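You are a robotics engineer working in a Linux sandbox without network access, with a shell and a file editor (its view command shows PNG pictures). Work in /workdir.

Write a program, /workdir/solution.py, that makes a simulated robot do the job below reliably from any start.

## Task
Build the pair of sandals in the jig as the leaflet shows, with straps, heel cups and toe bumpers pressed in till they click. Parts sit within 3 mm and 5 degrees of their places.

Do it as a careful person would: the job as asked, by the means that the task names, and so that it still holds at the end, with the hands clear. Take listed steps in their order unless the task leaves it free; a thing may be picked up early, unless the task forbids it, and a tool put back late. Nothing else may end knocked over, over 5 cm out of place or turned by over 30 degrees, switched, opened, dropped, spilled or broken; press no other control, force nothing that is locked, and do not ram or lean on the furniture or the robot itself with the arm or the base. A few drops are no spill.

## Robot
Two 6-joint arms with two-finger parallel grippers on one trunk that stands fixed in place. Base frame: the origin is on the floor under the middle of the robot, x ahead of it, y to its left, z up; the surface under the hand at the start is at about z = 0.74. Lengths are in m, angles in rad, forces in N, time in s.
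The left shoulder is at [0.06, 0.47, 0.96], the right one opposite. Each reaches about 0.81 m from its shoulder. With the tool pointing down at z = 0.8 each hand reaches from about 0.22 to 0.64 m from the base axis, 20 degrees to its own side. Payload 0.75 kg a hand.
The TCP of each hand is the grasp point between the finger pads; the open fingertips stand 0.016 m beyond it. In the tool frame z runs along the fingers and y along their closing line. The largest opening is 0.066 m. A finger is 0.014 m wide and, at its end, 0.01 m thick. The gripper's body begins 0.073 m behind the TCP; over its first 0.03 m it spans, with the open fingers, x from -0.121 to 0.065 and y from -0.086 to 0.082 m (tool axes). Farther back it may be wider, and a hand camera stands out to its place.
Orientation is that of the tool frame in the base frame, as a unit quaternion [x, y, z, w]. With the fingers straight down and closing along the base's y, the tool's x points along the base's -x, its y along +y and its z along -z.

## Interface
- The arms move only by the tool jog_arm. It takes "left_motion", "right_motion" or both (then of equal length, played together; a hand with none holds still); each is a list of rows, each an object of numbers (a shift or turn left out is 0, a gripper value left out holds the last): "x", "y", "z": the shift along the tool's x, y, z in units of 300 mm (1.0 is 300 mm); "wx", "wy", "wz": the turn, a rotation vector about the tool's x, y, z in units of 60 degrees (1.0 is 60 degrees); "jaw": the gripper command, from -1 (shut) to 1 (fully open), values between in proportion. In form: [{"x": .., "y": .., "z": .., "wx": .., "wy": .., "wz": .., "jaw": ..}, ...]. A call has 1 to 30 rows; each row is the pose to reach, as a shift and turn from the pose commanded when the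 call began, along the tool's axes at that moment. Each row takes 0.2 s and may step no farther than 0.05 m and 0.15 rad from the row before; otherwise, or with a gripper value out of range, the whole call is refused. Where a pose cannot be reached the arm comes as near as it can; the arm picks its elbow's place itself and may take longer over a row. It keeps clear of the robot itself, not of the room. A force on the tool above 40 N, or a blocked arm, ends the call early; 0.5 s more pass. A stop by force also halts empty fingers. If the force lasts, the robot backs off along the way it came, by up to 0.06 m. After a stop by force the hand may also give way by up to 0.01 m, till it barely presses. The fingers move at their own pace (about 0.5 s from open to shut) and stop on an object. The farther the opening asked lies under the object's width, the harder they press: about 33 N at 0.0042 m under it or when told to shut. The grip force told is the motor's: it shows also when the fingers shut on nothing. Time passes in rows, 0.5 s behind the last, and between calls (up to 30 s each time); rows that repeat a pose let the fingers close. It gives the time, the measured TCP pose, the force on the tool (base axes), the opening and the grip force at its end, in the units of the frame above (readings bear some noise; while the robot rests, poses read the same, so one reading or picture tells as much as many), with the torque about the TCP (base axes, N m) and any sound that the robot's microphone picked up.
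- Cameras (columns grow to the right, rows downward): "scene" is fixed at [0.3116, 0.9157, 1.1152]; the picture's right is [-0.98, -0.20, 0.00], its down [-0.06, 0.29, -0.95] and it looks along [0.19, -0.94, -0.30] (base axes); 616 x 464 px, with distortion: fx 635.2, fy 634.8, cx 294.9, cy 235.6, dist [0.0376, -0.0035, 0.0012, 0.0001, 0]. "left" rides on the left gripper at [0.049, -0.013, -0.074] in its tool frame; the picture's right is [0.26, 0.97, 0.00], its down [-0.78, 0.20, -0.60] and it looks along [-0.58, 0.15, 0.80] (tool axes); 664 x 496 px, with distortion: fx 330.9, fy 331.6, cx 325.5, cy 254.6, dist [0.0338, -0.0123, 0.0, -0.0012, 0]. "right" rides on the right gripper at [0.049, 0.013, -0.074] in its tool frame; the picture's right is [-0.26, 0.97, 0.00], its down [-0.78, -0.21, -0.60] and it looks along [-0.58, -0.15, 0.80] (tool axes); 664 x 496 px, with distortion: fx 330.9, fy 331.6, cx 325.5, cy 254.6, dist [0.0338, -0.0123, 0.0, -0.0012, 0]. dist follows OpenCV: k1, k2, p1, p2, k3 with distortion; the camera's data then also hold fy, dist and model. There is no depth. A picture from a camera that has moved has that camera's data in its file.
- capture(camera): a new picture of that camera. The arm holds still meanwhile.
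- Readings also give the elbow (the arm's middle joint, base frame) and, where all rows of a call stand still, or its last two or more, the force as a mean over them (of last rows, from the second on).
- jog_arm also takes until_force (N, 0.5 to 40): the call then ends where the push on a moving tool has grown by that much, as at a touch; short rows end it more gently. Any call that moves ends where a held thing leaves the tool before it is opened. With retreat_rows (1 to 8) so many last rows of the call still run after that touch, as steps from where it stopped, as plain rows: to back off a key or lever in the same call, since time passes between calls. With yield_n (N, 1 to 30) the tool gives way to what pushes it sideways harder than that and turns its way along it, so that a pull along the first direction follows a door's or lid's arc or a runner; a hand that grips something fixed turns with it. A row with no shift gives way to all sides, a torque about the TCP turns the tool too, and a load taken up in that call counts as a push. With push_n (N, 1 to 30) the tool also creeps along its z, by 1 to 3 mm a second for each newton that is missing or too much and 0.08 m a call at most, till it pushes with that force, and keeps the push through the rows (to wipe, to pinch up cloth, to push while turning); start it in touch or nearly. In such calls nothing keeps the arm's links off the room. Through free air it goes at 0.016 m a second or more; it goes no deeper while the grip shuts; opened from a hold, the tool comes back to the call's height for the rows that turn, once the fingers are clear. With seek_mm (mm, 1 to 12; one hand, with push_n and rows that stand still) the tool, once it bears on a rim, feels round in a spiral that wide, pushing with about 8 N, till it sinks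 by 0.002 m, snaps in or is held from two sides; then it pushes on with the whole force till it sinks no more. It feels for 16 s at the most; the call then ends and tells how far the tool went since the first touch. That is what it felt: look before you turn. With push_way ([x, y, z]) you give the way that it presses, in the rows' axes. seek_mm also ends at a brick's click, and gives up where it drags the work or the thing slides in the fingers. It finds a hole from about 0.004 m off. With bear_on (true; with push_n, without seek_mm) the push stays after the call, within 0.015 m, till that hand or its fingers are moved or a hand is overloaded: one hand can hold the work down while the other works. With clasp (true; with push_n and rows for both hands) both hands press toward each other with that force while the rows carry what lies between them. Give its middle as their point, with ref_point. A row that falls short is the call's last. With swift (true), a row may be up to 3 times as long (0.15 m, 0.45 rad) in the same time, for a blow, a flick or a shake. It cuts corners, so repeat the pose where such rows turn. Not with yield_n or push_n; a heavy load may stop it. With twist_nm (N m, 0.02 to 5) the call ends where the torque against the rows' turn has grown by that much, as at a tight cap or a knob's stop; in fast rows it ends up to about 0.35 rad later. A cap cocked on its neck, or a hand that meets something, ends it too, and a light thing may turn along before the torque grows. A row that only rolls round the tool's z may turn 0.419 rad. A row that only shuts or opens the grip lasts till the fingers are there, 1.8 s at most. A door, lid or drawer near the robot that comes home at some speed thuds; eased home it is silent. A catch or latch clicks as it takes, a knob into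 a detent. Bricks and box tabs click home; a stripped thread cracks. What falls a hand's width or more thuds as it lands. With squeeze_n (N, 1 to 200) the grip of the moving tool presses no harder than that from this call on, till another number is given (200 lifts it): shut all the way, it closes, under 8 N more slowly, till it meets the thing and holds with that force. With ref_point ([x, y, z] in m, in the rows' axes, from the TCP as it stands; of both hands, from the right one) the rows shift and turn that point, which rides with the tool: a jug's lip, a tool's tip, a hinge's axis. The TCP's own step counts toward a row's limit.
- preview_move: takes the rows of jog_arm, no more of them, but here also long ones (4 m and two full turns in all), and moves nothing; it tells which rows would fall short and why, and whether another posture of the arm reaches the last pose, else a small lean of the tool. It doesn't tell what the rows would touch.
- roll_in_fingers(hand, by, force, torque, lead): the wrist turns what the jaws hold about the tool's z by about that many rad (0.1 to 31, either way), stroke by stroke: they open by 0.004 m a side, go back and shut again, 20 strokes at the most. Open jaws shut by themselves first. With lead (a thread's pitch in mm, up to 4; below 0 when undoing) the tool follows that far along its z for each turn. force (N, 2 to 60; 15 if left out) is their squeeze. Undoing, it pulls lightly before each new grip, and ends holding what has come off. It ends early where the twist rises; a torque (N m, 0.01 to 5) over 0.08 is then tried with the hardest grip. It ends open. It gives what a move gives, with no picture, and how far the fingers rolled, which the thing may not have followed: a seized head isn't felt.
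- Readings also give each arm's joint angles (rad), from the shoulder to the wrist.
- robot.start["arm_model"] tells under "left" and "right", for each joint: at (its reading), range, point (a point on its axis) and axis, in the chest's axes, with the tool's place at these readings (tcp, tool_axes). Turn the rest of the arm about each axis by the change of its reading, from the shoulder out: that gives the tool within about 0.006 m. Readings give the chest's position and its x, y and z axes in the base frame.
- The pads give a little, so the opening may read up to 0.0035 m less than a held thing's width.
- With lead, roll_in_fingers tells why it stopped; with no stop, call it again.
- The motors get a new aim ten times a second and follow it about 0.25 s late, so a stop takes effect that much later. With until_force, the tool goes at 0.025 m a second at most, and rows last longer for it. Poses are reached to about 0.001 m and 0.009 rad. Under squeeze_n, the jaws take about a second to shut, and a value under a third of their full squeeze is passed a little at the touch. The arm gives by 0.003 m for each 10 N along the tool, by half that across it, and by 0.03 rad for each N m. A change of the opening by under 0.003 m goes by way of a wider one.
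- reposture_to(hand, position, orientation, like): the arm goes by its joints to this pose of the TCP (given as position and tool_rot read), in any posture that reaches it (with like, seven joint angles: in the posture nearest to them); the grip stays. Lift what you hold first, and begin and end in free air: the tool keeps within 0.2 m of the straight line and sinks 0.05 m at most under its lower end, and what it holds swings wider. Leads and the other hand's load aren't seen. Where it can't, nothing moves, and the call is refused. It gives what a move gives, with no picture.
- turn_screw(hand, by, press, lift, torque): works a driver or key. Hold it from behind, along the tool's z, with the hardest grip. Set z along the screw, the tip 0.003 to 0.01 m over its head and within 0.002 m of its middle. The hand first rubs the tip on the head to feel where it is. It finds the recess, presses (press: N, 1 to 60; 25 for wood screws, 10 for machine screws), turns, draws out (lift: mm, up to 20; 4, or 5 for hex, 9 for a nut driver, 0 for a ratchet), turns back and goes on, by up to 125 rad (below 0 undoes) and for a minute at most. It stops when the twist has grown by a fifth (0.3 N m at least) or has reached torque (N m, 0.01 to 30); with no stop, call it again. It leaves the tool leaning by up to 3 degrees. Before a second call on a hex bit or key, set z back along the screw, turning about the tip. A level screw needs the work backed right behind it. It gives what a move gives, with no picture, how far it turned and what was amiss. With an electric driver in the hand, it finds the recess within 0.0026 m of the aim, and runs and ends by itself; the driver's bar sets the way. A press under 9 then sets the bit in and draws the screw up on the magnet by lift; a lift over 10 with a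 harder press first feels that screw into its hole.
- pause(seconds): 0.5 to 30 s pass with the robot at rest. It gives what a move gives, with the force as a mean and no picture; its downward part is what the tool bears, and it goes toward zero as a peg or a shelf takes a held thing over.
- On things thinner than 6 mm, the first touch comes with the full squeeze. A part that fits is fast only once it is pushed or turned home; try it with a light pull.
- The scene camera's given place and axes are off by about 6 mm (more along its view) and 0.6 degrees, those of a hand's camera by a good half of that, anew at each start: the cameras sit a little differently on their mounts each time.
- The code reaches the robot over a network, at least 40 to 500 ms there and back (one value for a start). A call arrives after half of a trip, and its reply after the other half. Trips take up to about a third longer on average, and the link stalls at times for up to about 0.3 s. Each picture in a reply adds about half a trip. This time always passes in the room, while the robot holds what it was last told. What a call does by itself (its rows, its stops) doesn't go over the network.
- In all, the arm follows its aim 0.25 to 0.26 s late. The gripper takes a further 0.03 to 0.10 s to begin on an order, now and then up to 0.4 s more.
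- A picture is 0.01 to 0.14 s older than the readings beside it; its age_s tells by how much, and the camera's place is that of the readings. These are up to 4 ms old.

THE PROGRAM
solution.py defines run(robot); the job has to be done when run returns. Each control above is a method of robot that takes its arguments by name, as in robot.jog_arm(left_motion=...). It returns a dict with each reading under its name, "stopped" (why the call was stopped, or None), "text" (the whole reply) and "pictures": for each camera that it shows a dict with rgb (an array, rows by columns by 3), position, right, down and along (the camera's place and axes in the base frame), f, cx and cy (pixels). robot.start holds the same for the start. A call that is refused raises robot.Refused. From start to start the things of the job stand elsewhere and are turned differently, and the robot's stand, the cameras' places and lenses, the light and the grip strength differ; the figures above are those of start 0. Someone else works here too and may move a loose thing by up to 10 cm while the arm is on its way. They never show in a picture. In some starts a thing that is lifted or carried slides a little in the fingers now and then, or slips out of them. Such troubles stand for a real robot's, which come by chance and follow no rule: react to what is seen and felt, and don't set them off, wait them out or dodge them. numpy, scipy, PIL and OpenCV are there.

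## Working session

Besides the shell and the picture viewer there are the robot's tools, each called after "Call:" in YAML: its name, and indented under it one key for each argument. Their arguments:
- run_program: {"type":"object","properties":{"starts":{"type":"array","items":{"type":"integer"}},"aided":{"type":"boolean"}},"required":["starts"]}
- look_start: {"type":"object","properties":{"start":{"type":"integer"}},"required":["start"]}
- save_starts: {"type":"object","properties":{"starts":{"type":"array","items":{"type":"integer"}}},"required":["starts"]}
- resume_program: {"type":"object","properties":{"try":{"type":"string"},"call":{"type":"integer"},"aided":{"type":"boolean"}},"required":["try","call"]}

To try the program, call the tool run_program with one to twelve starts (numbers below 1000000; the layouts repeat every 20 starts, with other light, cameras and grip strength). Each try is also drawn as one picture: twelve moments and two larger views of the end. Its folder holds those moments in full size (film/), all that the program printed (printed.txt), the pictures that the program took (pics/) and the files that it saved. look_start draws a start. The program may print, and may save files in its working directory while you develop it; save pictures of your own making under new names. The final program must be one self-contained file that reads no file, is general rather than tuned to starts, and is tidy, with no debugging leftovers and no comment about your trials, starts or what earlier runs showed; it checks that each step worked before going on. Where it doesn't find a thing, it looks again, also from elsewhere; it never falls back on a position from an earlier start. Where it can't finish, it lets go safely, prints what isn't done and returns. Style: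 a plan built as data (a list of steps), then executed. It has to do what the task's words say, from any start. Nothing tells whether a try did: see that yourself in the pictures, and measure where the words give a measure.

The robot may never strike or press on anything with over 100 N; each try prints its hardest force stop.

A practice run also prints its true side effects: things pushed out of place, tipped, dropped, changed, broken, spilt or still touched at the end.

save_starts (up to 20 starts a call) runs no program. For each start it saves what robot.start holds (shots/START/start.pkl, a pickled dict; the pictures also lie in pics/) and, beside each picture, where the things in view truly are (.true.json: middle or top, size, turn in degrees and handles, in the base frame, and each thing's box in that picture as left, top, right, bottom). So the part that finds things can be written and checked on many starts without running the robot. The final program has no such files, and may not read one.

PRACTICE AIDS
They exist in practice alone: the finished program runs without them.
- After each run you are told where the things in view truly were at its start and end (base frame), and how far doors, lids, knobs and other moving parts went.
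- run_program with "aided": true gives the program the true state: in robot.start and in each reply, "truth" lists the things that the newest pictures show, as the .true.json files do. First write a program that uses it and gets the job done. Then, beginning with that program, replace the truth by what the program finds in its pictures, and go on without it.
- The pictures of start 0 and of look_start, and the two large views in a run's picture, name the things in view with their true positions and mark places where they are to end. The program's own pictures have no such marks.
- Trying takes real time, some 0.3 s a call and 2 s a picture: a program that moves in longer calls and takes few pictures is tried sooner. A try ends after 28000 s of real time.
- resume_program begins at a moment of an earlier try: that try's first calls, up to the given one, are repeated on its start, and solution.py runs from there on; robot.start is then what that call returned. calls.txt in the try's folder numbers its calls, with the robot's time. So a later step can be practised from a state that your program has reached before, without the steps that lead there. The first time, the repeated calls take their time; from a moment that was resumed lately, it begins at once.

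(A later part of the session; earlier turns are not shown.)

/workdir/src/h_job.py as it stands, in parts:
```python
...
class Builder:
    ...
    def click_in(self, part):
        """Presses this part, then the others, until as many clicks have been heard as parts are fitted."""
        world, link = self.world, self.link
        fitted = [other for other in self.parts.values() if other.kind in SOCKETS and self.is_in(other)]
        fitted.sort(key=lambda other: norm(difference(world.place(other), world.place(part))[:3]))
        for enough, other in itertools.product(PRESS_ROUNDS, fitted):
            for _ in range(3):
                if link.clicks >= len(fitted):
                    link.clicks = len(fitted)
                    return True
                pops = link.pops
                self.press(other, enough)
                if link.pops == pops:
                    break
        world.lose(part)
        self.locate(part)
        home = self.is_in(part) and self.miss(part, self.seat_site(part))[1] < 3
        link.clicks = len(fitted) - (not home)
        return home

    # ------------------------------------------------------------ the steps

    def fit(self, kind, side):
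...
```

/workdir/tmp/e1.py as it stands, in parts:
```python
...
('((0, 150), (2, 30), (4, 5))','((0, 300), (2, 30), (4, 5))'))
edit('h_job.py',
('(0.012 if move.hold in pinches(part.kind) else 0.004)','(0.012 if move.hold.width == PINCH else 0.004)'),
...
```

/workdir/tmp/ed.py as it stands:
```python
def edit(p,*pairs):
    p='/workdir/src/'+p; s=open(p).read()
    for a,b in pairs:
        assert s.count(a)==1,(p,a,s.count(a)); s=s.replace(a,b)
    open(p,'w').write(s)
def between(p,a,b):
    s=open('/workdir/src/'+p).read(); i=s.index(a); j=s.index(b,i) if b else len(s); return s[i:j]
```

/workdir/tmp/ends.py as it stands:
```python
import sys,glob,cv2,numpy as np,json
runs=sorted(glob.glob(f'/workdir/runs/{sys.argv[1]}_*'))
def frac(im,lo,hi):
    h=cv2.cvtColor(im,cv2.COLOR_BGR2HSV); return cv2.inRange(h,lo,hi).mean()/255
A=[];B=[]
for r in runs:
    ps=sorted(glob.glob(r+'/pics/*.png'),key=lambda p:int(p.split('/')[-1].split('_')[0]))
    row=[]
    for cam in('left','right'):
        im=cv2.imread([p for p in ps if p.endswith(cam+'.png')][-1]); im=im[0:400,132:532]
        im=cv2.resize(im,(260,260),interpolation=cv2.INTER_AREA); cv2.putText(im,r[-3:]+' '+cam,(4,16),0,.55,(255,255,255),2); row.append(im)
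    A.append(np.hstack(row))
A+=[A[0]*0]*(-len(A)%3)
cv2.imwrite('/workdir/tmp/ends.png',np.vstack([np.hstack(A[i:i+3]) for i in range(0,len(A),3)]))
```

View /workdir/tmp/m1.png

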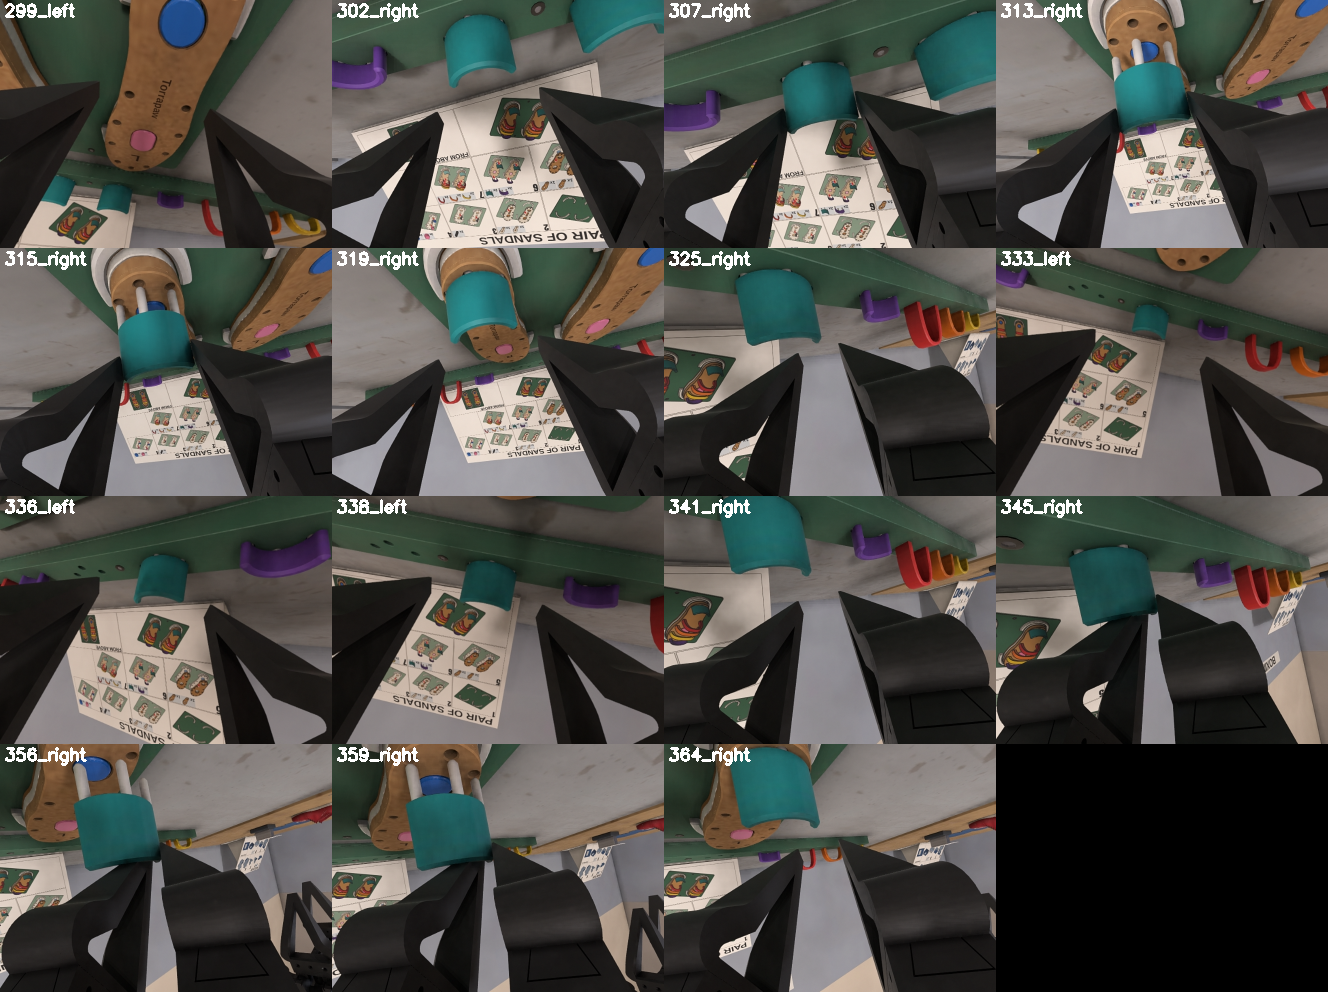

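View /workdir/tmp/m2.png

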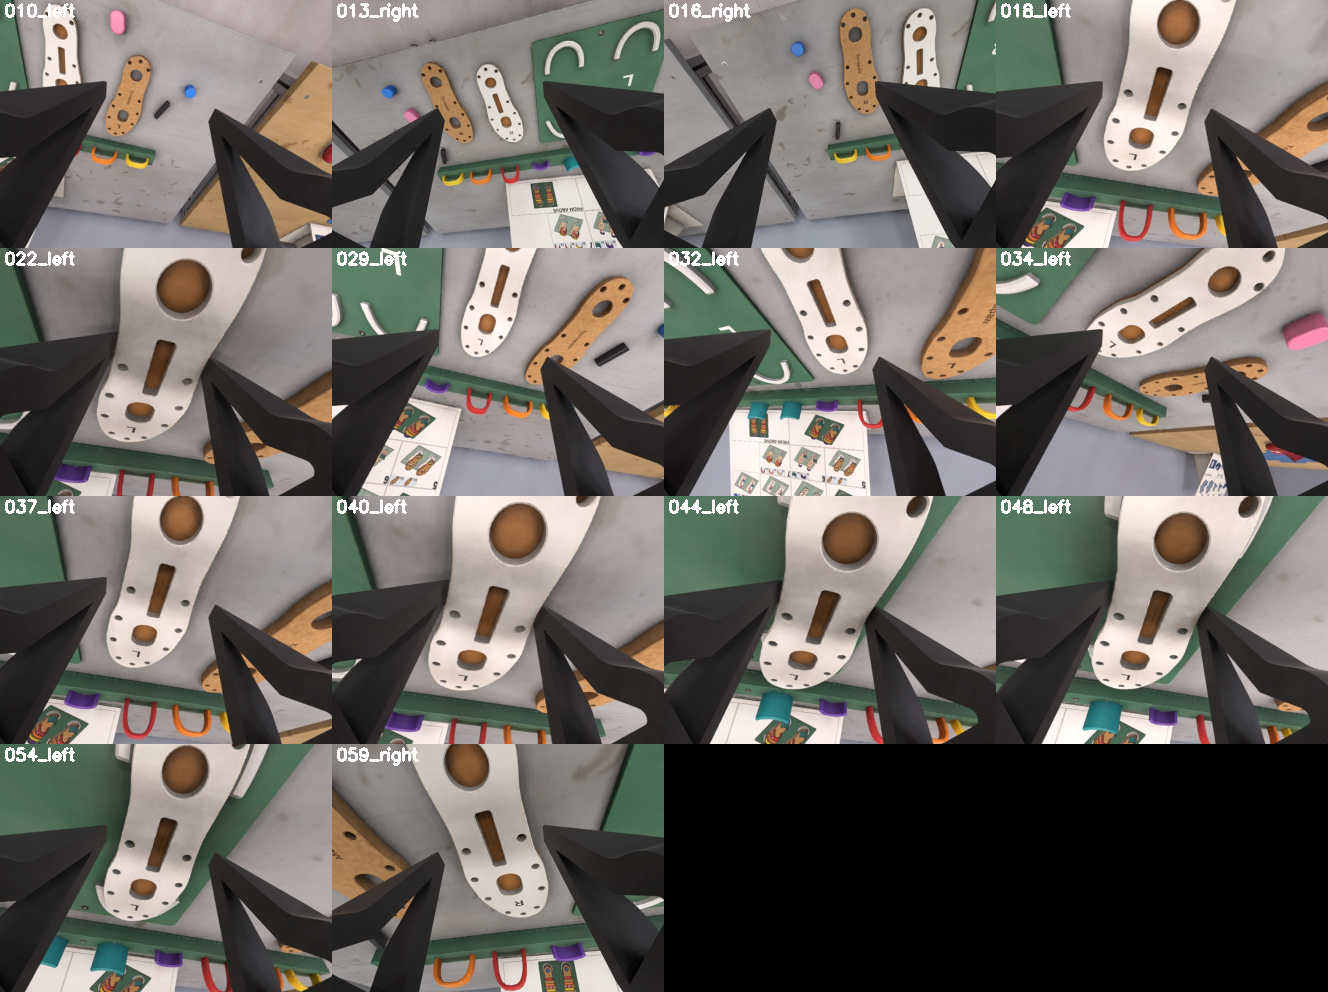

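```bash
cd /workdir/tmp && python - <<'E'
from ed import edit
edit('h_job.py',
("""        link.clicks = len(fitted) - (not home)
        return home
""","""        link.clicks = len(fitted) - (not home)
        if home:
            print(f"The {part} looks home, but its click was not heard.")
        return home
"""))
E
cd .. && python mk.py final && diff tmp/final_030.py solution.py; cp solution.py tmp/final_031.py
```

```text
1870 lines
1770a1771,1772
>         if home:
>             print(f"The {part} looks home, but its click was not heard.")
```

Call:
run_program:
  starts: [112,113,114,115,116,117,118,119,120,121,122,123]
  aided: false

```text
start 112: the program ran to its end; ended at 946 s after 478 calls; force stops 0; side effects: none; picture: runs/031_start112/film.png
truly, at the start (base frame, m): left outsole middle [0.478, 0.139, 0.746], turned 1.0 degrees; left footbed middle [0.478, 0.243, 0.746], turned 2.0 degrees; heel cushion middle [0.374, 0.376, 0.75], turned 20.0 degrees; ball cushion middle [0.455, 0.384, 0.75], turned 32.0 degrees; shank middle [0.569, 0.313, 0.747], turned 23.0 degrees; right outsole middle [0.454, -0.242, 0.746], turned -6.0 degrees; right footbed middle [0.486, -0.355, 0.746], turned -5.0 degrees; heel cushion middle [0.352, -0.455, 0.75], turned -21.0 degrees; ball cushion middle [0.456, -0.476, 0.75], turned 25.0 degrees; shank middle [0.527, -0.463, 0.747], turned 8.0 degrees; heel cup middle [0.64, -0.007, 0.77], turned 0.0 degrees; toe bumper middle [0.64, 0.076, 0.762], turned 0.0 degrees; instep strap middle [0.64, 0.159, 0.777], turned 0.0 degrees; middle strap middle [0.64, 0.242, 0.772], turned 0.0 degrees; toe strap middle [0.64, 0.325, 0.768], turned 0.0 degrees; heel cup middle [0.64, -0.093,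 0.77], turned 0.0 degrees
truly, at the end (base frame, m): left outsole middle [0.464, 0.01, 0.751], turned 0.0 degrees; left footbed middle [0.464, 0.011, 0.763], turned 0.0 degrees; heel cushion middle [0.399, 0.013, 0.76], turned 22.0 degrees; ball cushion middle [0.5, 0.011, 0.76], turned 1.0 degrees; right outsole middle [0.464, -0.11, 0.751], turned 0.0 degrees; right footbed middle [0.464, -0.11, 0.763], turned -1.0 degrees; heel cushion middle [0.399, -0.112, 0.76], turned -23.0 degrees; ball cushion middle [0.5, -0.111, 0.76], turned -1.0 degrees; heel cup middle [0.378, 0.012, 0.777], turned 0.0 degrees; toe bumper middle [0.551, 0.006, 0.769], turned 0.0 degrees; instep strap middle [0.451, 0.013, 0.784], turned 1.0 degrees; middle strap middle [0.483, 0.012, 0.779], turned 1.0 degrees; toe strap middle [0.515, 0.009, 0.774], turned 1.0 degrees; heel cup middle [0.378, -0.112, 0.777], turned -1.0 degrees; toe bumper middle [0.551, -0.106, 0.769], turned 0.0 degrees; instep strap middle [0.451, -0.113, 0.784], turned -1.0 degrees
Both sandals are built.

start 113: the program ran to its end; ended at 970 s after 489 calls; force stops 0; side effects: none; picture: runs/031_start113/film.png
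truly, at the start (base frame, m): left outsole middle [0.494, 0.12, 0.746], turned 0.0 degrees; left footbed middle [0.479, 0.258, 0.746], turned -8.0 degrees; heel cushion middle [0.47, 0.383, 0.75], turned 24.0 degrees; ball cushion middle [0.402, 0.384, 0.75], turned -11.0 degrees; shank middle [0.505, 0.329, 0.747], turned 2.0 degrees; right outsole middle [0.491, -0.242, 0.746], turned 8.0 degrees; right footbed middle [0.454, -0.353, 0.746], turned 5.0 degrees; heel cushion middle [0.347, -0.449, 0.75], turned -14.0 degrees; ball cushion middle [0.431, -0.457, 0.75], turned 10.0 degrees; shank middle [0.581, -0.428, 0.747], turned 11.0 degrees; heel cup middle [0.64, -0.007, 0.77], turned 0.0 degrees; toe bumper middle [0.64, 0.076, 0.762], turned 0.0 degrees; instep strap middle [0.64, 0.159, 0.777], turned 0.0 degrees; middle strap middle [0.64, 0.242, 0.772], turned 0.0 degrees; toe strap middle [0.64, 0.325, 0.768], turned 0.0 degrees; heel cup middle [0.64, -0.093, 0.77], turned 0.0 degrees
truly, at the end (base frame, m): left outsole middle [0.464, 0.01, 0.751], turned 0.0 degrees; left footbed middle [0.464, 0.01, 0.763], turned 0.0 degrees; heel cushion middle [0.4, 0.012, 0.76], turned 23.0 degrees; ball cushion middle [0.501, 0.01, 0.76], turned 2.0 degrees; right outsole middle [0.464, -0.11, 0.751], turned 0.0 degrees; right footbed middle [0.464, -0.111, 0.763], turned 0.0 degrees; heel cushion middle [0.399, -0.113, 0.76], turned -45.0 degrees; ball cushion middle [0.5, -0.111, 0.76], turned -1.0 degrees; heel cup middle [0.378, 0.012, 0.777], turned 0.0 degrees; toe bumper middle [0.551, 0.006, 0.769], turned 1.0 degrees; instep strap middle [0.451, 0.013, 0.784], turned 1.0 degrees; middle strap middle [0.483, 0.012, 0.779], turned 0.0 degrees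; toe strap middle [0.515, 0.009, 0.774], turned 0.0 degrees; heel cup middle [0.378, -0.112, 0.777], turned 0.0 degrees; toe bumper middle [0.551, -0.106, 0.769], turned 0.0 degrees; instep strap middle [0.451, -0.113, 0.784], turned 0.0 degrees
Both sandals are built.

start 114: the program ran to its end; ended at 1081 s after 508 calls; force stops 0; side effects: none; picture: runs/031_start114/film.png
truly, at the start (base frame, m): left outsole middle [0.471, 0.141, 0.746], turned -1.0 degrees; left footbed middle [0.46, 0.255, 0.746], turned 6.0 degrees; heel cushion middle [0.387, 0.351, 0.75], turned -1.0 degrees; ball cushion middle [0.476, 0.376, 0.75], turned -4.0 degrees; shank middle [0.544, 0.348, 0.747], turned -2.0 degrees; right outsole middle [0.489, -0.232, 0.746], turned -5.0 degrees; right footbed middle [0.477, -0.334, 0.746], turned -2.0 degrees; heel cushion middle [0.42, -0.465, 0.75], turned -28.0 degrees; ball cushion middle [0.475, -0.485, 0.75], turned -36.0 degrees; shank middle [0.577, -0.47, 0.747], turned -11.0 degrees; heel cup middle [0.64, -0.007, 0.77], turned 0.0 degrees; toe bumper middle [0.64, 0.076, 0.762], turned 0.0 degrees; instep strap middle [0.64, 0.159, 0.777], turned 0.0 degrees; middle strap middle [0.64, 0.242, 0.772], turned 0.0 degrees; toe strap middle [0.64, 0.325, 0.768], turned 0.0 degrees; heel cup middle [0.64, -0.093, 0.77], turned 0.0 degrees
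truly, at the end (base frame, m): left outsole middle [0.465, 0.01, 0.751], turned 0.0 degrees; left footbed middle [0.465, 0.01, 0.763], turned 1.0 degrees; heel cushion middle [0.4, 0.011, 0.76], turned 1.0 degrees; ball cushion middle [0.501, 0.01, 0.76], turned 1.0 degrees; right outsole middle [0.464, -0.11, 0.751], turned 0.0 degrees; right footbed middle [0.464, -0.11, 0.763], turned -1.0 degrees; heel cushion middle [0.4, -0.112, 0.76], turned -33.0 degrees; ball cushion middle [0.501, -0.11, 0.76], turned -1.0 degrees; heel cup middle [0.379, 0.011, 0.777], turned 1.0 degrees; toe bumper middle [0.551, 0.006, 0.769], turned 1.0 degrees; instep strap middle [0.451, 0.012, 0.784], turned 1.0 degrees; middle strap middle [0.483, 0.011, 0.779], turned 1.0 degrees; toe strap middle [0.515, 0.009, 0.774], turned 0.0 degrees; heel cup middle [0.378, -0.112, 0.777], turned 0.0 degrees; toe bumper middle [0.551, -0.106, 0.769], turned -1.0 degrees; instep strap middle [0.451, -0.113, 0.784], turned -1.0 degrees
Both sandals are built.

start 115: the program ran to its end; ended at 1216 s after 602 calls; force stops 0; side effects: none; picture: runs/031_start115/film.png
truly, at the start (base frame, m): left outsole middle [0.481, 0.135, 0.746], turned -7.0 degrees; left footbed middle [0.501, 0.25, 0.746], turned 0.0 degrees; heel cushion middle [0.349, 0.36, 0.75], turned -21.0 degrees; ball cushion middle [0.429, 0.375, 0.75], turned 10.0 degrees; shank middle [0.566, 0.378, 0.747], turned 30.0 degrees; right outsole middle [0.492, -0.249, 0.746], turned 6.0 degrees; right footbed middle [0.501, -0.368, 0.746], turned 1.0 degrees; heel cushion middle [0.361, -0.403, 0.75], turned 30.0 degrees; ball cushion middle [0.444, -0.471, 0.75], turned -4.0 degrees; shank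 middle [0.531, -0.442, 0.747], turned -29.0 degrees; heel cup middle [0.64, -0.007, 0.77], turned 0.0 degrees; toe bumper middle [0.64, 0.076, 0.762], turned 0.0 degrees; instep strap middle [0.64, 0.159, 0.777], turned 0.0 degrees; middle strap middle [0.64, 0.242, 0.772], turned 0.0 degrees; toe strap middle [0.64, 0.325, 0.768], turned 0.0 degrees; heel cup middle [0.64, -0.093, 0.77], turned 0.0 degrees
truly, at the end (base frame, m): left outsole middle [0.464, 0.01, 0.751], turned 1.0 degrees; left footbed middle [0.464, 0.01, 0.763], turned 1.0 degrees; heel cushion middle [0.399, 0.012, 0.76], turned -22.0 degrees; ball cushion middle [0.5, 0.01, 0.76], turned 2.0 degrees; right outsole middle [0.464, -0.11, 0.751], turned -1.0 degrees; right footbed middle [0.464, -0.11, 0.763], turned -1.0 degrees; heel cushion middle [0.399, -0.112, 0.76], turned 30.0 degrees; ball cushion middle [0.5, -0.11, 0.76], turned -1.0 degrees; heel cup middle [0.378, 0.011, 0.777], turned 0.0 degrees; toe bumper middle [0.551, 0.006, 0.769], turned 1.0 degrees; instep strap middle [0.451, 0.012, 0.784], turned 1.0 degrees; middle strap middle [0.483, 0.012, 0.779], turned 1.0 degrees; toe strap middle [0.515, 0.009, 0.774], turned 1.0 degrees; heel cup middle [0.378, -0.111, 0.777], turned 0.0 degrees; toe bumper middle [0.551, -0.106, 0.769], turned -1.0 degrees; instep strap middle [0.451, -0.112, 0.784], turned -1.0 degrees
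Trouble: the left outsole slipped from the fingers.
Trouble: the left shank does not go into the left outsole.
Both sandals are built.

start 116: the program ran to its end; ended at 1130 s after 488 calls; force stops 0; side effects: none; picture: runs/031_start116/film.png
truly, at the start (base frame, m): left outsole middle [0.48, 0.133, 0.746], turned -4.0 degrees; left footbed middle [0.429, 0.255, 0.746], turned 6.0 degrees; heel cushion middle [0.361, 0.377, 0.75], turned -33.0 degrees; ball cushion middle [0.447, 0.383, 0.75], turned -24.0 degrees; shank middle [0.522, 0.336, 0.747], turned -14.0 degrees; right outsole middle [0.441, -0.227, 0.746], turned 3.0 degrees; right footbed middle [0.434, -0.363, 0.746], turned 2.0 degrees; heel cushion middle [0.382, -0.456, 0.75], turned -8.0 degrees; ball cushion middle [0.449, -0.472, 0.75], turned -28.0 degrees; shank middle [0.527, -0.455, 0.747], turned -27.0 degrees; heel cup middle [0.64, -0.007, 0.77], turned 0.0 degrees; toe bumper middle [0.64, 0.076, 0.762], turned 0.0 degrees; instep strap middle [0.64, 0.159, 0.777], turned 0.0 degrees; middle strap middle [0.64, 0.242, 0.772], turned 0.0 degrees; toe strap middle [0.64, 0.325, 0.768], turned 0.0 degrees; heel cup middle [0.64, -0.093, 0.77], turned 0.0 degrees
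truly, at the end (base frame, m): left outsole middle [0.464, 0.01, 0.751], turned 1.0 degrees; left footbed middle [0.464, 0.01, 0.763], turned 0.0 degrees; heel cushion middle [0.4, 0.012, 0.76], turned -22.0 degrees; ball cushion middle [0.501, 0.01, 0.76], turned 0.0 degrees; right outsole middle [0.464, -0.11, 0.751], turned 0.0 degrees; right footbed middle [0.464, -0.111, 0.763], turned 0.0 degrees; heel cushion middle [0.4, -0.113, 0.76], turned -22.0 degrees; ball cushion middle [0.501, -0.111, 0.76], turned -1.0 degrees; heel cup middle [0.378, 0.011, 0.777], turned 1.0 degrees; toe bumper middle [0.551, 0.006, 0.769], turned 1.0 degrees; instep strap middle [0.451, 0.012, 0.784], turned 0.0 degrees; middle strap middle [0.483, 0.012, 0.779], turned 1.0 degrees; toe strap middle [0.515, 0.009, 0.774], turned 1.0 degrees; heel cup middle [0.378, -0.112, 0.777], turned -1.0 degrees; toe bumper middle [0.551, -0.106, 0.769], turned -1.0 degrees; instep strap middle [0.451, -0.113, 0.784], turned -1.0 degrees
Both sandals are built.

start 117: the program ran to its end; ended at 1039 s after 506 calls; force stops 0; side effects: none; picture: runs/031_start117/film.png
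truly, at the start (base frame, m): left outsole middle [0.461, 0.141, 0.746], turned 0.0 degrees; left footbed middle [0.445, 0.269, 0.746], turned 0.0 degrees; heel cushion middle [0.351, 0.368, 0.75], turned -12.0 degrees; ball cushion middle [0.441, 0.363, 0.75], turned 19.0 degrees; shank middle [0.552, 0.363, 0.747], turned 5.0 degrees; right outsole middle [0.441, -0.221, 0.746], turned -2.0 degrees; right footbed middle [0.44, -0.323, 0.746], turned 5.0 degrees; heel cushion middle [0.338, -0.48, 0.75], turned 11.0 degrees; ball cushion middle [0.448, -0.427, 0.75], turned 15.0 degrees; shank middle [0.522, -0.413, 0.747], turned -6.0 degrees; heel cup middle [0.64, -0.007, 0.77], turned 0.0 degrees; toe bumper middle [0.64, 0.076, 0.762], turned 0.0 degrees; instep strap middle [0.64, 0.159, 0.777], turned 0.0 degrees; middle strap middle [0.64, 0.242, 0.772], turned 0.0 degrees; toe strap middle [0.64, 0.325, 0.768], turned 0.0 degrees; heel cup middle [0.64, -0.093, 0.77], turned 0.0 degrees
truly, at the end (base frame, m): left outsole middle [0.464, 0.01, 0.751], turned 0.0 degrees; left footbed middle [0.464, 0.01, 0.763], turned 0.0 degrees; heel cushion middle [0.4, 0.012, 0.76], turned -16.0 degrees; ball cushion middle [0.501, 0.01, 0.76], turned 0.0 degrees; right outsole middle [0.465, -0.11, 0.751], turned 0.0 degrees; right footbed middle [0.464, -0.111, 0.763], turned 0.0 degrees; heel cushion middle [0.4, -0.112, 0.76], turned 1.0 degrees; ball cushion middle [0.501, -0.11, 0.76], turned -1.0 degrees; heel cup middle [0.378, 0.012, 0.777], turned 1.0 degrees; toe bumper middle [0.551, 0.006, 0.769], turned 1.0 degrees; instep strap middle [0.451, 0.013, 0.784], turned 0.0 degrees; middle strap middle [0.483, 0.012, 0.779], turned 1.0 degrees; toe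 strap middle [0.515, 0.009, 0.774], turned 1.0 degrees; heel cup middle [0.378, -0.112, 0.777], turned 0.0 degrees; toe bumper middle [0.551, -0.106, 0.769], turned 0.0 degrees; instep strap middle [0.451, -0.112, 0.784], turned 0.0 degrees
Trouble: the left outsole slipped from the fingers.
Trouble: the left instep strap slipped from the fingers.
Both sandals are built.

start 118: the program ran to its end; ended at 1162 s after 539 calls; force stops 0; side effects: none; picture: runs/031_start118/film.png
truly, at the start (base frame, m): left outsole middle [0.493, 0.152, 0.746], turned -3.0 degrees; left footbed middle [0.488, 0.265, 0.746], turned 4.0 degrees; heel cushion middle [0.342, 0.258, 0.75], turned 2.0 degrees; ball cushion middle [0.453, 0.375, 0.75], turned 11.0 degrees; shank middle [0.564, 0.366, 0.747], turned 3.0 degrees; right outsole middle [0.453, -0.256, 0.746], turned 1.0 degrees; right footbed middle [0.428, -0.363, 0.746], turned -4.0 degrees; heel cushion middle [0.404, -0.493, 0.75], turned -11.0 degrees; ball cushion middle [0.464, -0.489, 0.75], turned -38.0 degrees; shank middle [0.491, -0.439, 0.747], turned 25.0 degrees; heel cup middle [0.64, -0.007, 0.77], turned 0.0 degrees; toe bumper middle [0.64, 0.076, 0.762], turned 0.0 degrees; instep strap middle [0.64, 0.159, 0.777], turned 0.0 degrees; middle strap middle [0.64, 0.242, 0.772], turned 0.0 degrees; toe strap middle [0.64, 0.325, 0.768], turned 0.0 degrees; heel cup middle [0.64, -0.093, 0.77], turned 0.0 degrees
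truly, at the end (base frame, m): left outsole middle [0.464, 0.01, 0.751], turned 1.0 degrees; left footbed middle [0.464, 0.01, 0.763], turned 1.0 degrees; heel cushion middle [0.399, 0.012, 0.76], turned 1.0 degrees; ball cushion middle [0.5, 0.01, 0.76], turned 1.0 degrees; right outsole middle [0.464, -0.11, 0.751], turned 0.0 degrees; right footbed middle [0.464, -0.11, 0.763], turned 0.0 degrees; heel cushion middle [0.4, -0.112, 0.76], turned -23.0 degrees; ball cushion middle [0.501, -0.11, 0.76], turned -1.0 degrees; heel cup middle [0.378, 0.011, 0.777], turned 0.0 degrees; toe bumper middle [0.551, 0.006, 0.769], turned 0.0 degrees; instep strap middle [0.451, 0.012, 0.784], turned 1.0 degrees; middle strap middle [0.483, 0.012, 0.779], turned 1.0 degrees; toe strap middle [0.515, 0.009, 0.774], turned 1.0 degrees; heel cup middle [0.378, -0.112, 0.777], turned 0.0 degrees; toe bumper middle [0.551, -0.106, 0.769], turned 0.0 degrees; instep strap middle [0.451, -0.113, 0.784], turned 0.0 degrees
Trouble: the left toe strap slipped from the fingers.
Both sandals are built.

start 119: the program ran to its end; ended at 899 s after 457 calls; force stops 0; side effects: none; picture: runs/031_start119/film.png
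truly, at the start (base frame, m): left outsole middle [0.496, 0.141, 0.746], turned 1.0 degrees; left footbed middle [0.487, 0.256, 0.746], turned -4.0 degrees; heel cushion middle [0.345, 0.351, 0.75], turned 23.0 degrees; ball cushion middle [0.503, 0.388, 0.75], turned 4.0 degrees; shank middle [0.409, 0.346, 0.747], turned -29.0 degrees; right outsole middle [0.427, -0.256, 0.746], turned 1.0 degrees; right footbed middle [0.461, -0.358, 0.746], turned 3.0 degrees; heel cushion middle [0.383, -0.438, 0.75], turned -16.0 degrees; ball cushion middle [0.436, -0.459, 0.75], turned 22.0 degrees; shank middle [0.52, -0.467, 0.747], turned -21.0 degrees; heel cup middle [0.64, -0.007, 0.77], turned 0.0 degrees; toe bumper middle [0.64, 0.076, 0.762], turned 0.0 degrees; instep strap middle [0.64, 0.159, 0.777], turned 0.0 degrees; middle strap middle [0.64, 0.242, 0.772], turned 0.0 degrees; toe strap middle [0.64, 0.325, 0.768], turned 0.0 degrees; heel cup middle [0.64, -0.093, 0.77], turned 0.0 degrees
truly, at the end (base frame, m): left outsole middle [0.464, 0.01, 0.751], turned 0.0 degrees; left footbed middle [0.464, 0.01, 0.763], turned 0.0 degrees; heel cushion middle [0.4, 0.012, 0.76], turned 23.0 degrees; ball cushion middle [0.501, 0.01, 0.76], turned 1.0 degrees; right outsole middle [0.464, -0.111, 0.751], turned 0.0 degrees; right footbed middle [0.464, -0.111, 0.763], turned 0.0 degrees; heel cushion middle [0.4, -0.112, 0.76], turned -23.0 degrees; ball cushion middle [0.5, -0.111, 0.76], turned -1.0 degrees; heel cup middle [0.378, 0.011, 0.777], turned 0.0 degrees; toe bumper middle [0.551, 0.006, 0.769], turned 0.0 degrees; instep strap middle [0.451, 0.012, 0.784], turned 1.0 degrees; middle strap middle [0.483, 0.012, 0.779], turned 0.0 degrees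; toe strap middle [0.515, 0.009, 0.774], turned 1.0 degrees; heel cup middle [0.378, -0.112, 0.777], turned 0.0 degrees; toe bumper middle [0.551, -0.106, 0.769], turned 0.0 degrees; instep strap middle [0.451, -0.113, 0.784], turned 0.0 degrees
Both sandals are built.

start 120: the program ran to its end; ended at 1505 s after 691 calls; force stops 0; side effects: none; picture: runs/031_start120/film.png
truly, at the start (base frame, m): left outsole middle [0.487, 0.14, 0.746], turned -4.0 degrees; left footbed middle [0.445, 0.25, 0.746], turned -10.0 degrees; heel cushion middle [0.517, 0.38, 0.75], turned 15.0 degrees; ball cushion middle [0.579, 0.366, 0.75], turned 7.0 degrees; shank middle [0.464, 0.372, 0.747], turned -29.0 degrees; right outsole middle [0.482, -0.233, 0.746], turned -4.0 degrees; right footbed middle [0.48, -0.358, 0.746], turned 10.0 degrees; heel cushion middle [0.343, -0.425, 0.75], turned 29.0 degrees; ball cushion middle [0.455, -0.483, 0.75], turned 1.0 degrees; shank middle [0.467, -0.441, 0.747], turned 24.0 degrees; heel cup middle [0.64, -0.007, 0.77], turned 0.0 degrees; toe bumper middle [0.64, 0.076, 0.762], turned 0.0 degrees; instep strap middle [0.64, 0.159, 0.777], turned 0.0 degrees; middle strap middle [0.64, 0.242, 0.772], turned 0.0 degrees; toe strap middle [0.64, 0.325, 0.768], turned 0.0 degrees; heel cup middle [0.64, -0.093, 0.77], turned 0.0 degrees
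truly, at the end (base frame, m): left outsole middle [0.465, 0.01, 0.751], turned 0.0 degrees; left footbed middle [0.465, 0.01, 0.763], turned 0.0 degrees; heel cushion middle [0.4, 0.012, 0.76], turned 24.0 degrees; ball cushion middle [0.501, 0.01, 0.76], turned 0.0 degrees; right outsole middle [0.464, -0.11, 0.751], turned -1.0 degrees; right footbed middle [0.464, -0.11, 0.763], turned -1.0 degrees; heel cushion middle [0.399, -0.111, 0.76], turned 23.0 degrees; ball cushion middle [0.5, -0.11, 0.76], turned -1.0 degrees; heel cup middle [0.379, 0.012, 0.777], turned 0.0 degrees; toe bumper middle [0.551, 0.005, 0.769], turned 1.0 degrees; instep strap middle [0.451, 0.012, 0.784], turned -180.0 degrees; middle strap middle [0.483, 0.011, 0.779], turned 0.0 degrees; toe strap middle [0.515, 0.008, 0.774], turned 1.0 degrees; heel cup middle [0.378, -0.111, 0.777], turned 0.0 degrees; toe bumper middle [0.551, -0.106, 0.769], turned -1.0 degrees; instep strap middle [0.451, -0.112, 0.784], turned -1.0 degrees
Trouble: the left outsole slipped from the fingers.
Trouble: the left instep strap does not go into the left footbed.
Both sandals are built.

start 121: the program ran to its end; ended at 1087 s after 478 calls; force stops 0; side effects: none; picture: runs/031_start121/film.png
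truly, at the start (base frame, m): left outsole middle [0.469, 0.135, 0.746], turned 1.0 degrees; left footbed middle [0.428, 0.257, 0.746], turned 8.0 degrees; heel cushion middle [0.356, 0.366, 0.75], turned 2.0 degrees; ball cushion middle [0.415, 0.388, 0.75], turned 22.0 degrees; shank middle [0.585, 0.354, 0.747], turned -19.0 degrees; right outsole middle [0.451, -0.249, 0.746], turned 2.0 degrees; right footbed middle [0.438, -0.359, 0.746], turned 10.0 degrees; heel cushion middle [0.386, -0.485, 0.75], turned -12.0 degrees; ball cushion middle [0.437, -0.47, 0.75], turned 3.0 degrees; shank middle [0.557, -0.475, 0.747], turned 11.0 degrees; heel cup middle [0.64, -0.007, 0.77], turned 0.0 degrees; toe bumper middle [0.64, 0.076, 0.762], turned 0.0 degrees; instep strap middle [0.64, 0.159, 0.777], turned 0.0 degrees; middle strap middle [0.64, 0.242, 0.772], turned 0.0 degrees; toe strap middle [0.64, 0.325, 0.768], turned 0.0 degrees; heel cup middle [0.64, -0.093, 0.77], turned 0.0 degrees
truly, at the end (base frame, m): left outsole middle [0.464, 0.01, 0.751], turned 0.0 degrees; left footbed middle [0.464, 0.01, 0.763], turned 0.0 degrees; heel cushion middle [0.399, 0.012, 0.76], turned 23.0 degrees; ball cushion middle [0.5, 0.01, 0.76], turned 0.0 degrees; right outsole middle [0.464, -0.11, 0.751], turned -1.0 degrees; right footbed middle [0.464, -0.111, 0.763], turned -1.0 degrees; heel cushion middle [0.399, -0.112, 0.76], turned -13.0 degrees; ball cushion middle [0.5, -0.111, 0.76], turned -1.0 degrees; heel cup middle [0.378, 0.012, 0.777], turned 1.0 degrees; toe bumper middle [0.551, 0.006, 0.769], turned 1.0 degrees; instep strap middle [0.451, 0.013, 0.784], turned 1.0 degrees; middle strap middle [0.483, 0.012, 0.779], turned 0.0 degrees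; toe strap middle [0.515, 0.009, 0.774], turned 1.0 degrees; heel cup middle [0.378, -0.112, 0.777], turned -1.0 degrees; toe bumper middle [0.551, -0.106, 0.769], turned -1.0 degrees; instep strap middle [0.451, -0.113, 0.784], turned -1.0 degrees
Both sandals are built.

start 122: the program ran to its end; ended at 878 s after 446 calls; force stops 0; side effects: none; picture: runs/031_start122/film.png
truly, at the start (base frame, m): left outsole middle [0.439, 0.132, 0.746], turned -3.0 degrees; left footbed middle [0.439, 0.242, 0.746], turned 9.0 degrees; heel cushion middle [0.36, 0.371, 0.75], turned 4.0 degrees; ball cushion middle [0.477, 0.375, 0.75], turned -14.0 degrees; shank middle [0.573, 0.323, 0.747], turned 23.0 degrees; right outsole middle [0.46, -0.241, 0.746], turned -2.0 degrees; right footbed middle [0.455, -0.344, 0.746], turned -2.0 degrees; heel cushion middle [0.427, -0.468, 0.75], turned -11.0 degrees; ball cushion middle [0.479, -0.49, 0.75], turned 9.0 degrees; shank middle [0.562, -0.458, 0.747], turned -6.0 degrees; heel cup middle [0.64, -0.007, 0.77], turned 0.0 degrees; toe bumper middle [0.64, 0.076, 0.762], turned 0.0 degrees; instep strap middle [0.64, 0.159, 0.777], turned 0.0 degrees; middle strap middle [0.64, 0.242, 0.772], turned 0.0 degrees; toe strap middle [0.64, 0.325, 0.768], turned 0.0 degrees; heel cup middle [0.64, -0.093, 0.77], turned 0.0 degrees
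truly, at the end (base frame, m): left outsole middle [0.464, 0.01, 0.751], turned 0.0 degrees; left footbed middle [0.464, 0.011, 0.763], turned 0.0 degrees; heel cushion middle [0.399, 0.012, 0.76], turned 9.0 degrees; ball cushion middle [0.5, 0.011, 0.76], turned 0.0 degrees; right outsole middle [0.464, -0.11, 0.751], turned -1.0 degrees; right footbed middle [0.464, -0.11, 0.763], turned -1.0 degrees; heel cushion middle [0.4, -0.112, 0.76], turned -23.0 degrees; ball cushion middle [0.5, -0.111, 0.76], turned -1.0 degrees; heel cup middle [0.378, 0.012, 0.777], turned 2.0 degrees; toe bumper middle [0.551, 0.006, 0.769], turned 1.0 degrees; instep strap middle [0.451, 0.013, 0.784], turned 0.0 degrees; middle strap middle [0.483, 0.012, 0.779], turned 0.0 degrees; toe strap middle [0.515, 0.009, 0.774], turned 1.0 degrees; heel cup middle [0.378, -0.111, 0.777], turned 0.0 degrees; toe bumper middle [0.551, -0.106, 0.769], turned -1.0 degrees; instep strap middle [0.451, -0.112, 0.784], turned -1.0 degrees
Both sandals are built.

start 123: the program ran to its end; ended at 914 s after 470 calls; force stops 0; side effects: none; picture: runs/031_start123/film.png
truly, at the start (base frame, m): left outsole middle [0.492, 0.15, 0.746], turned -1.0 degrees; left footbed middle [0.443, 0.256, 0.746], turned 0.0 degrees; heel cushion middle [0.406, 0.362, 0.75], turned 16.0 degrees; ball cushion middle [0.451, 0.355, 0.75], turned 1.0 degrees; shank middle [0.5, 0.391, 0.747], turned 6.0 degrees; right outsole middle [0.437, -0.227, 0.746], turned 0.0 degrees; right footbed middle [0.434, -0.37, 0.746], turned -3.0 degrees; heel cushion middle [0.37, -0.441, 0.75], turned -4.0 degrees; ball cushion middle [0.415, -0.487, 0.75], turned 11.0 degrees; shank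 middle [0.529, -0.485, 0.747], turned -4.0 degrees; heel cup middle [0.64, -0.007, 0.77], turned 0.0 degrees; toe bumper middle [0.64, 0.076, 0.762], turned 0.0 degrees; instep strap middle [0.64, 0.159, 0.777], turned 0.0 degrees; middle strap middle [0.64, 0.242, 0.772], turned 0.0 degrees; toe strap middle [0.64, 0.325, 0.768], turned 0.0 degrees; heel cup middle [0.64, -0.093, 0.77], turned 0.0 degrees
truly, at the end (base frame, m): left outsole middle [0.465, 0.01, 0.751], turned 0.0 degrees; left footbed middle [0.465, 0.01, 0.763], turned 0.0 degrees; heel cushion middle [0.4, 0.012, 0.76], turned 23.0 degrees; ball cushion middle [0.501, 0.01, 0.76], turned 1.0 degrees; right outsole middle [0.464, -0.11, 0.751], turned 0.0 degrees; right footbed middle [0.464, -0.11, 0.763], turned 0.0 degrees; heel cushion middle [0.399, -0.112, 0.76], turned -4.0 degrees; ball cushion middle [0.5, -0.111, 0.76], turned 0.0 degrees; heel cup middle [0.378, 0.011, 0.777], turned 1.0 degrees; toe bumper middle [0.551, 0.006, 0.769], turned 1.0 degrees; instep strap middle [0.451, 0.012, 0.784], turned 1.0 degrees; middle strap middle [0.483, 0.012, 0.779], turned 0.0 degrees; toe strap middle [0.515, 0.009, 0.774], turned 1.0 degrees; heel cup middle [0.378, -0.112, 0.777], turned 0.0 degrees; toe bumper middle [0.551, -0.106, 0.769], turned 0.0 degrees; instep strap middle [0.451, -0.113, 0.784], turned -1.0 degrees
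Both sandals are built.
```

```bash
cd /workdir && python tmp/ends.py 031 && ls runs/031_start120/pics/*.png | tail -75 | sed 's/.*\///' | tr '\n' ' '
```

```text
365_left.png 369_left.png 372_left.png 376_left.png 378_left.png 386_left.png 389_left.png 397_left.png 402_left.png 407_left.png 409_left.png 415_left.png 420_left.png 429_left.png 434_left.png 438_left.png 440_left.png 445_left.png 449_left.png 456_left.png 462_left.png 468_left.png 475_left.png 481_left.png 487_left.png 494_left.png 500_left.png 506_left.png 512_left.png 519_left.png 525_left.png 531_left.png 537_left.png 543_left.png 550_left.png 556_left.png 562_left.png 568_left.png 575_left.png 581_left.png 587_left.png 593_left.png 599_left.png 606_left.png 610_left.png 612_left.png 616_left.png 618_left.png 621_left.png 631_left.png 634_left.png 638_left.png 642_left.png 648_left.png 653_left.png 665_left.png 673_right.png 678_right.png 686_right.png 689_right.png 693_right.png 697_right.png 700_right.png 709_right.png 711_right.png 715_right.png 718_right.png 722_right.png 732_right.png 736_right.png 740_right.png 742_right.png 744_right.png 747_left.png 749_left.png 
```

View /workdir/tmp/ends.png

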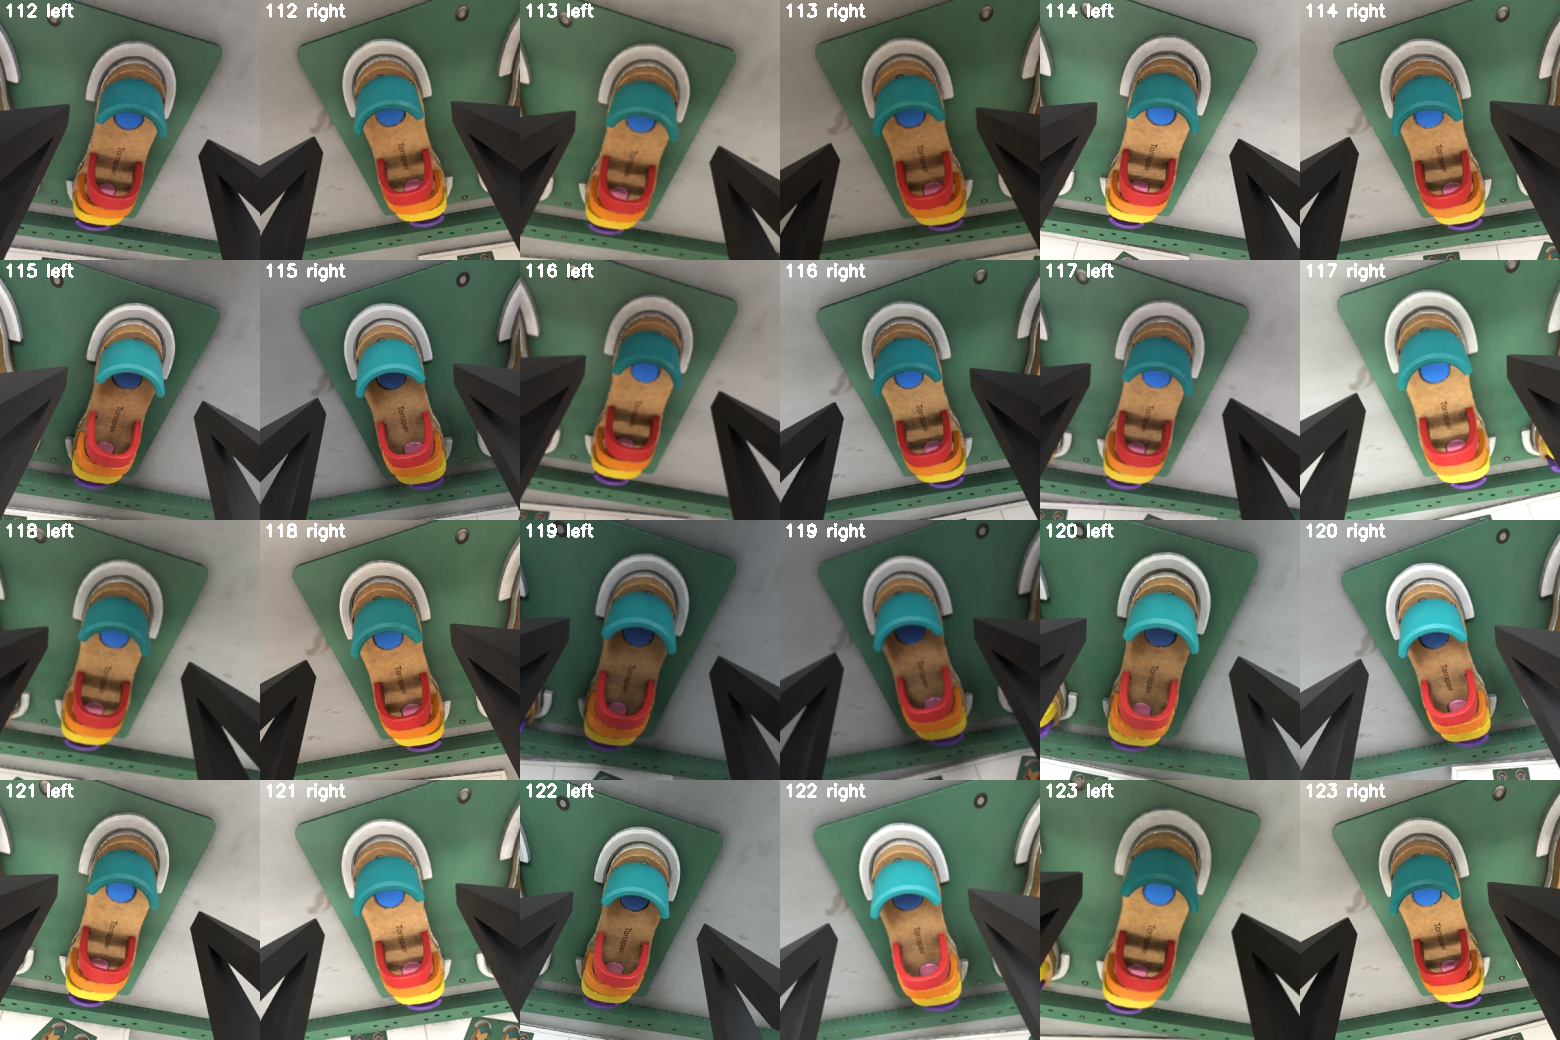

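```bash
cd /workdir && cat > tmp/pick.py <<'E'
import sys,glob,cv2,numpy as np
r=sys.argv[1]; A=[]
for n in sys.argv[2].split(','):
    p=glob.glob(f'/workdir/runs/{r}/pics/{int(n):03d}_*.png')[0]
    im=cv2.resize(cv2.imread(p),(332,248),interpolation=cv2.INTER_AREA); cv2.putText(im,p.split('/')[-1][:-4],(4,16),0,.55,(255,255,255),2); A.append(im)
A+=[A[0]*0]*(-len(A)%4)
cv2.imwrite('/workdir/tmp/m1.png',np.vstack([np.hstack(A[i:i+4]) for i in range(0,len(A),4)]))
E
python tmp/pick.py 031_start120 445,449,456,462,468,531,599,606,610,612,616,621,634,642,648,653
```

```text
(no output)
```

View /workdir/tmp/m1.png

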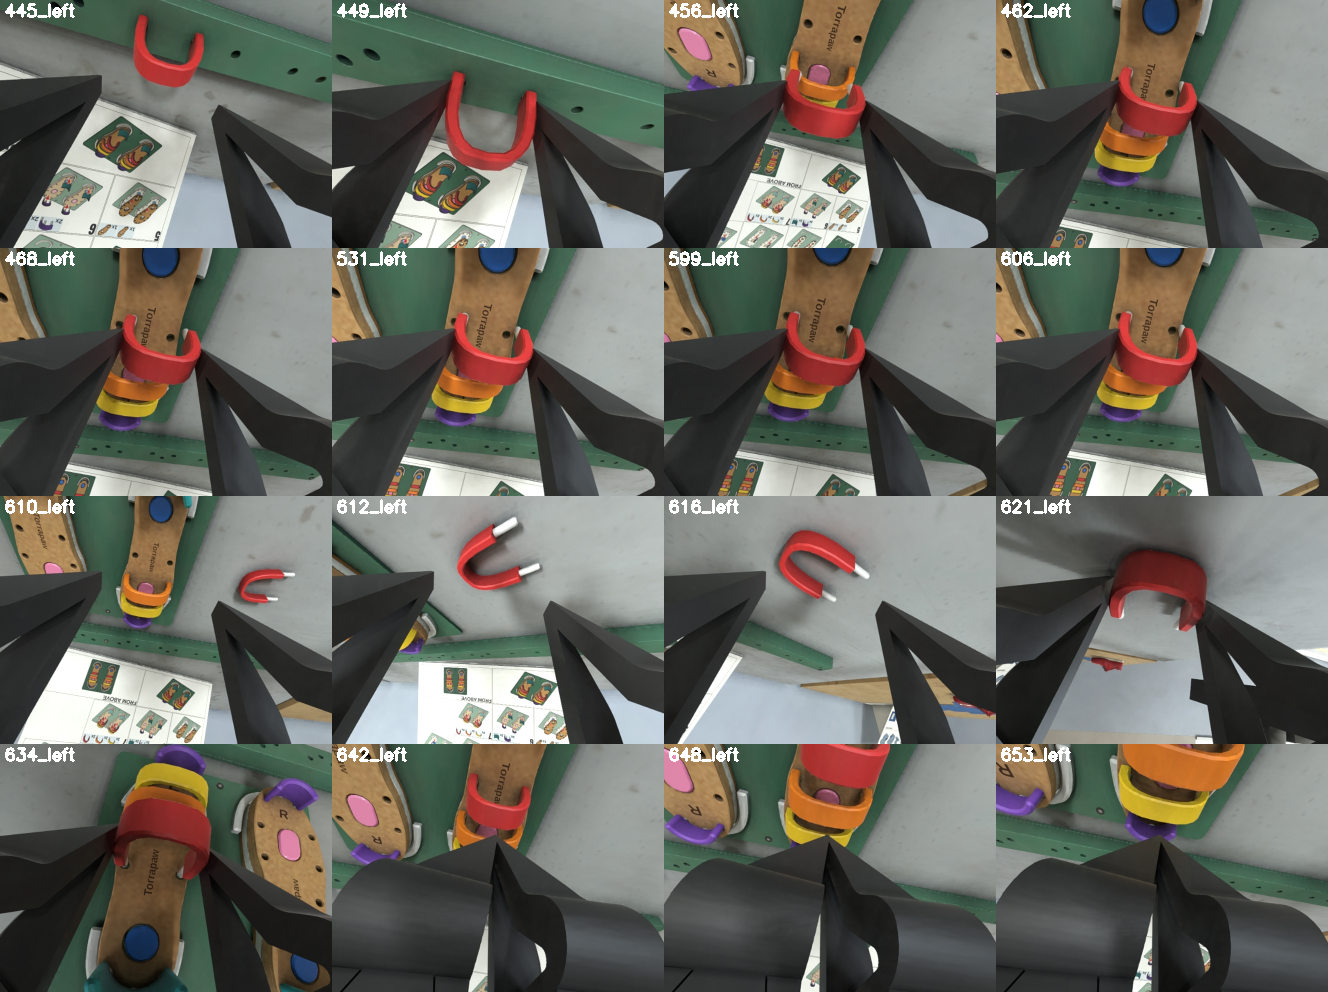

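```bash
cd /workdir && python mk.py
```

```text
2007 lines
```

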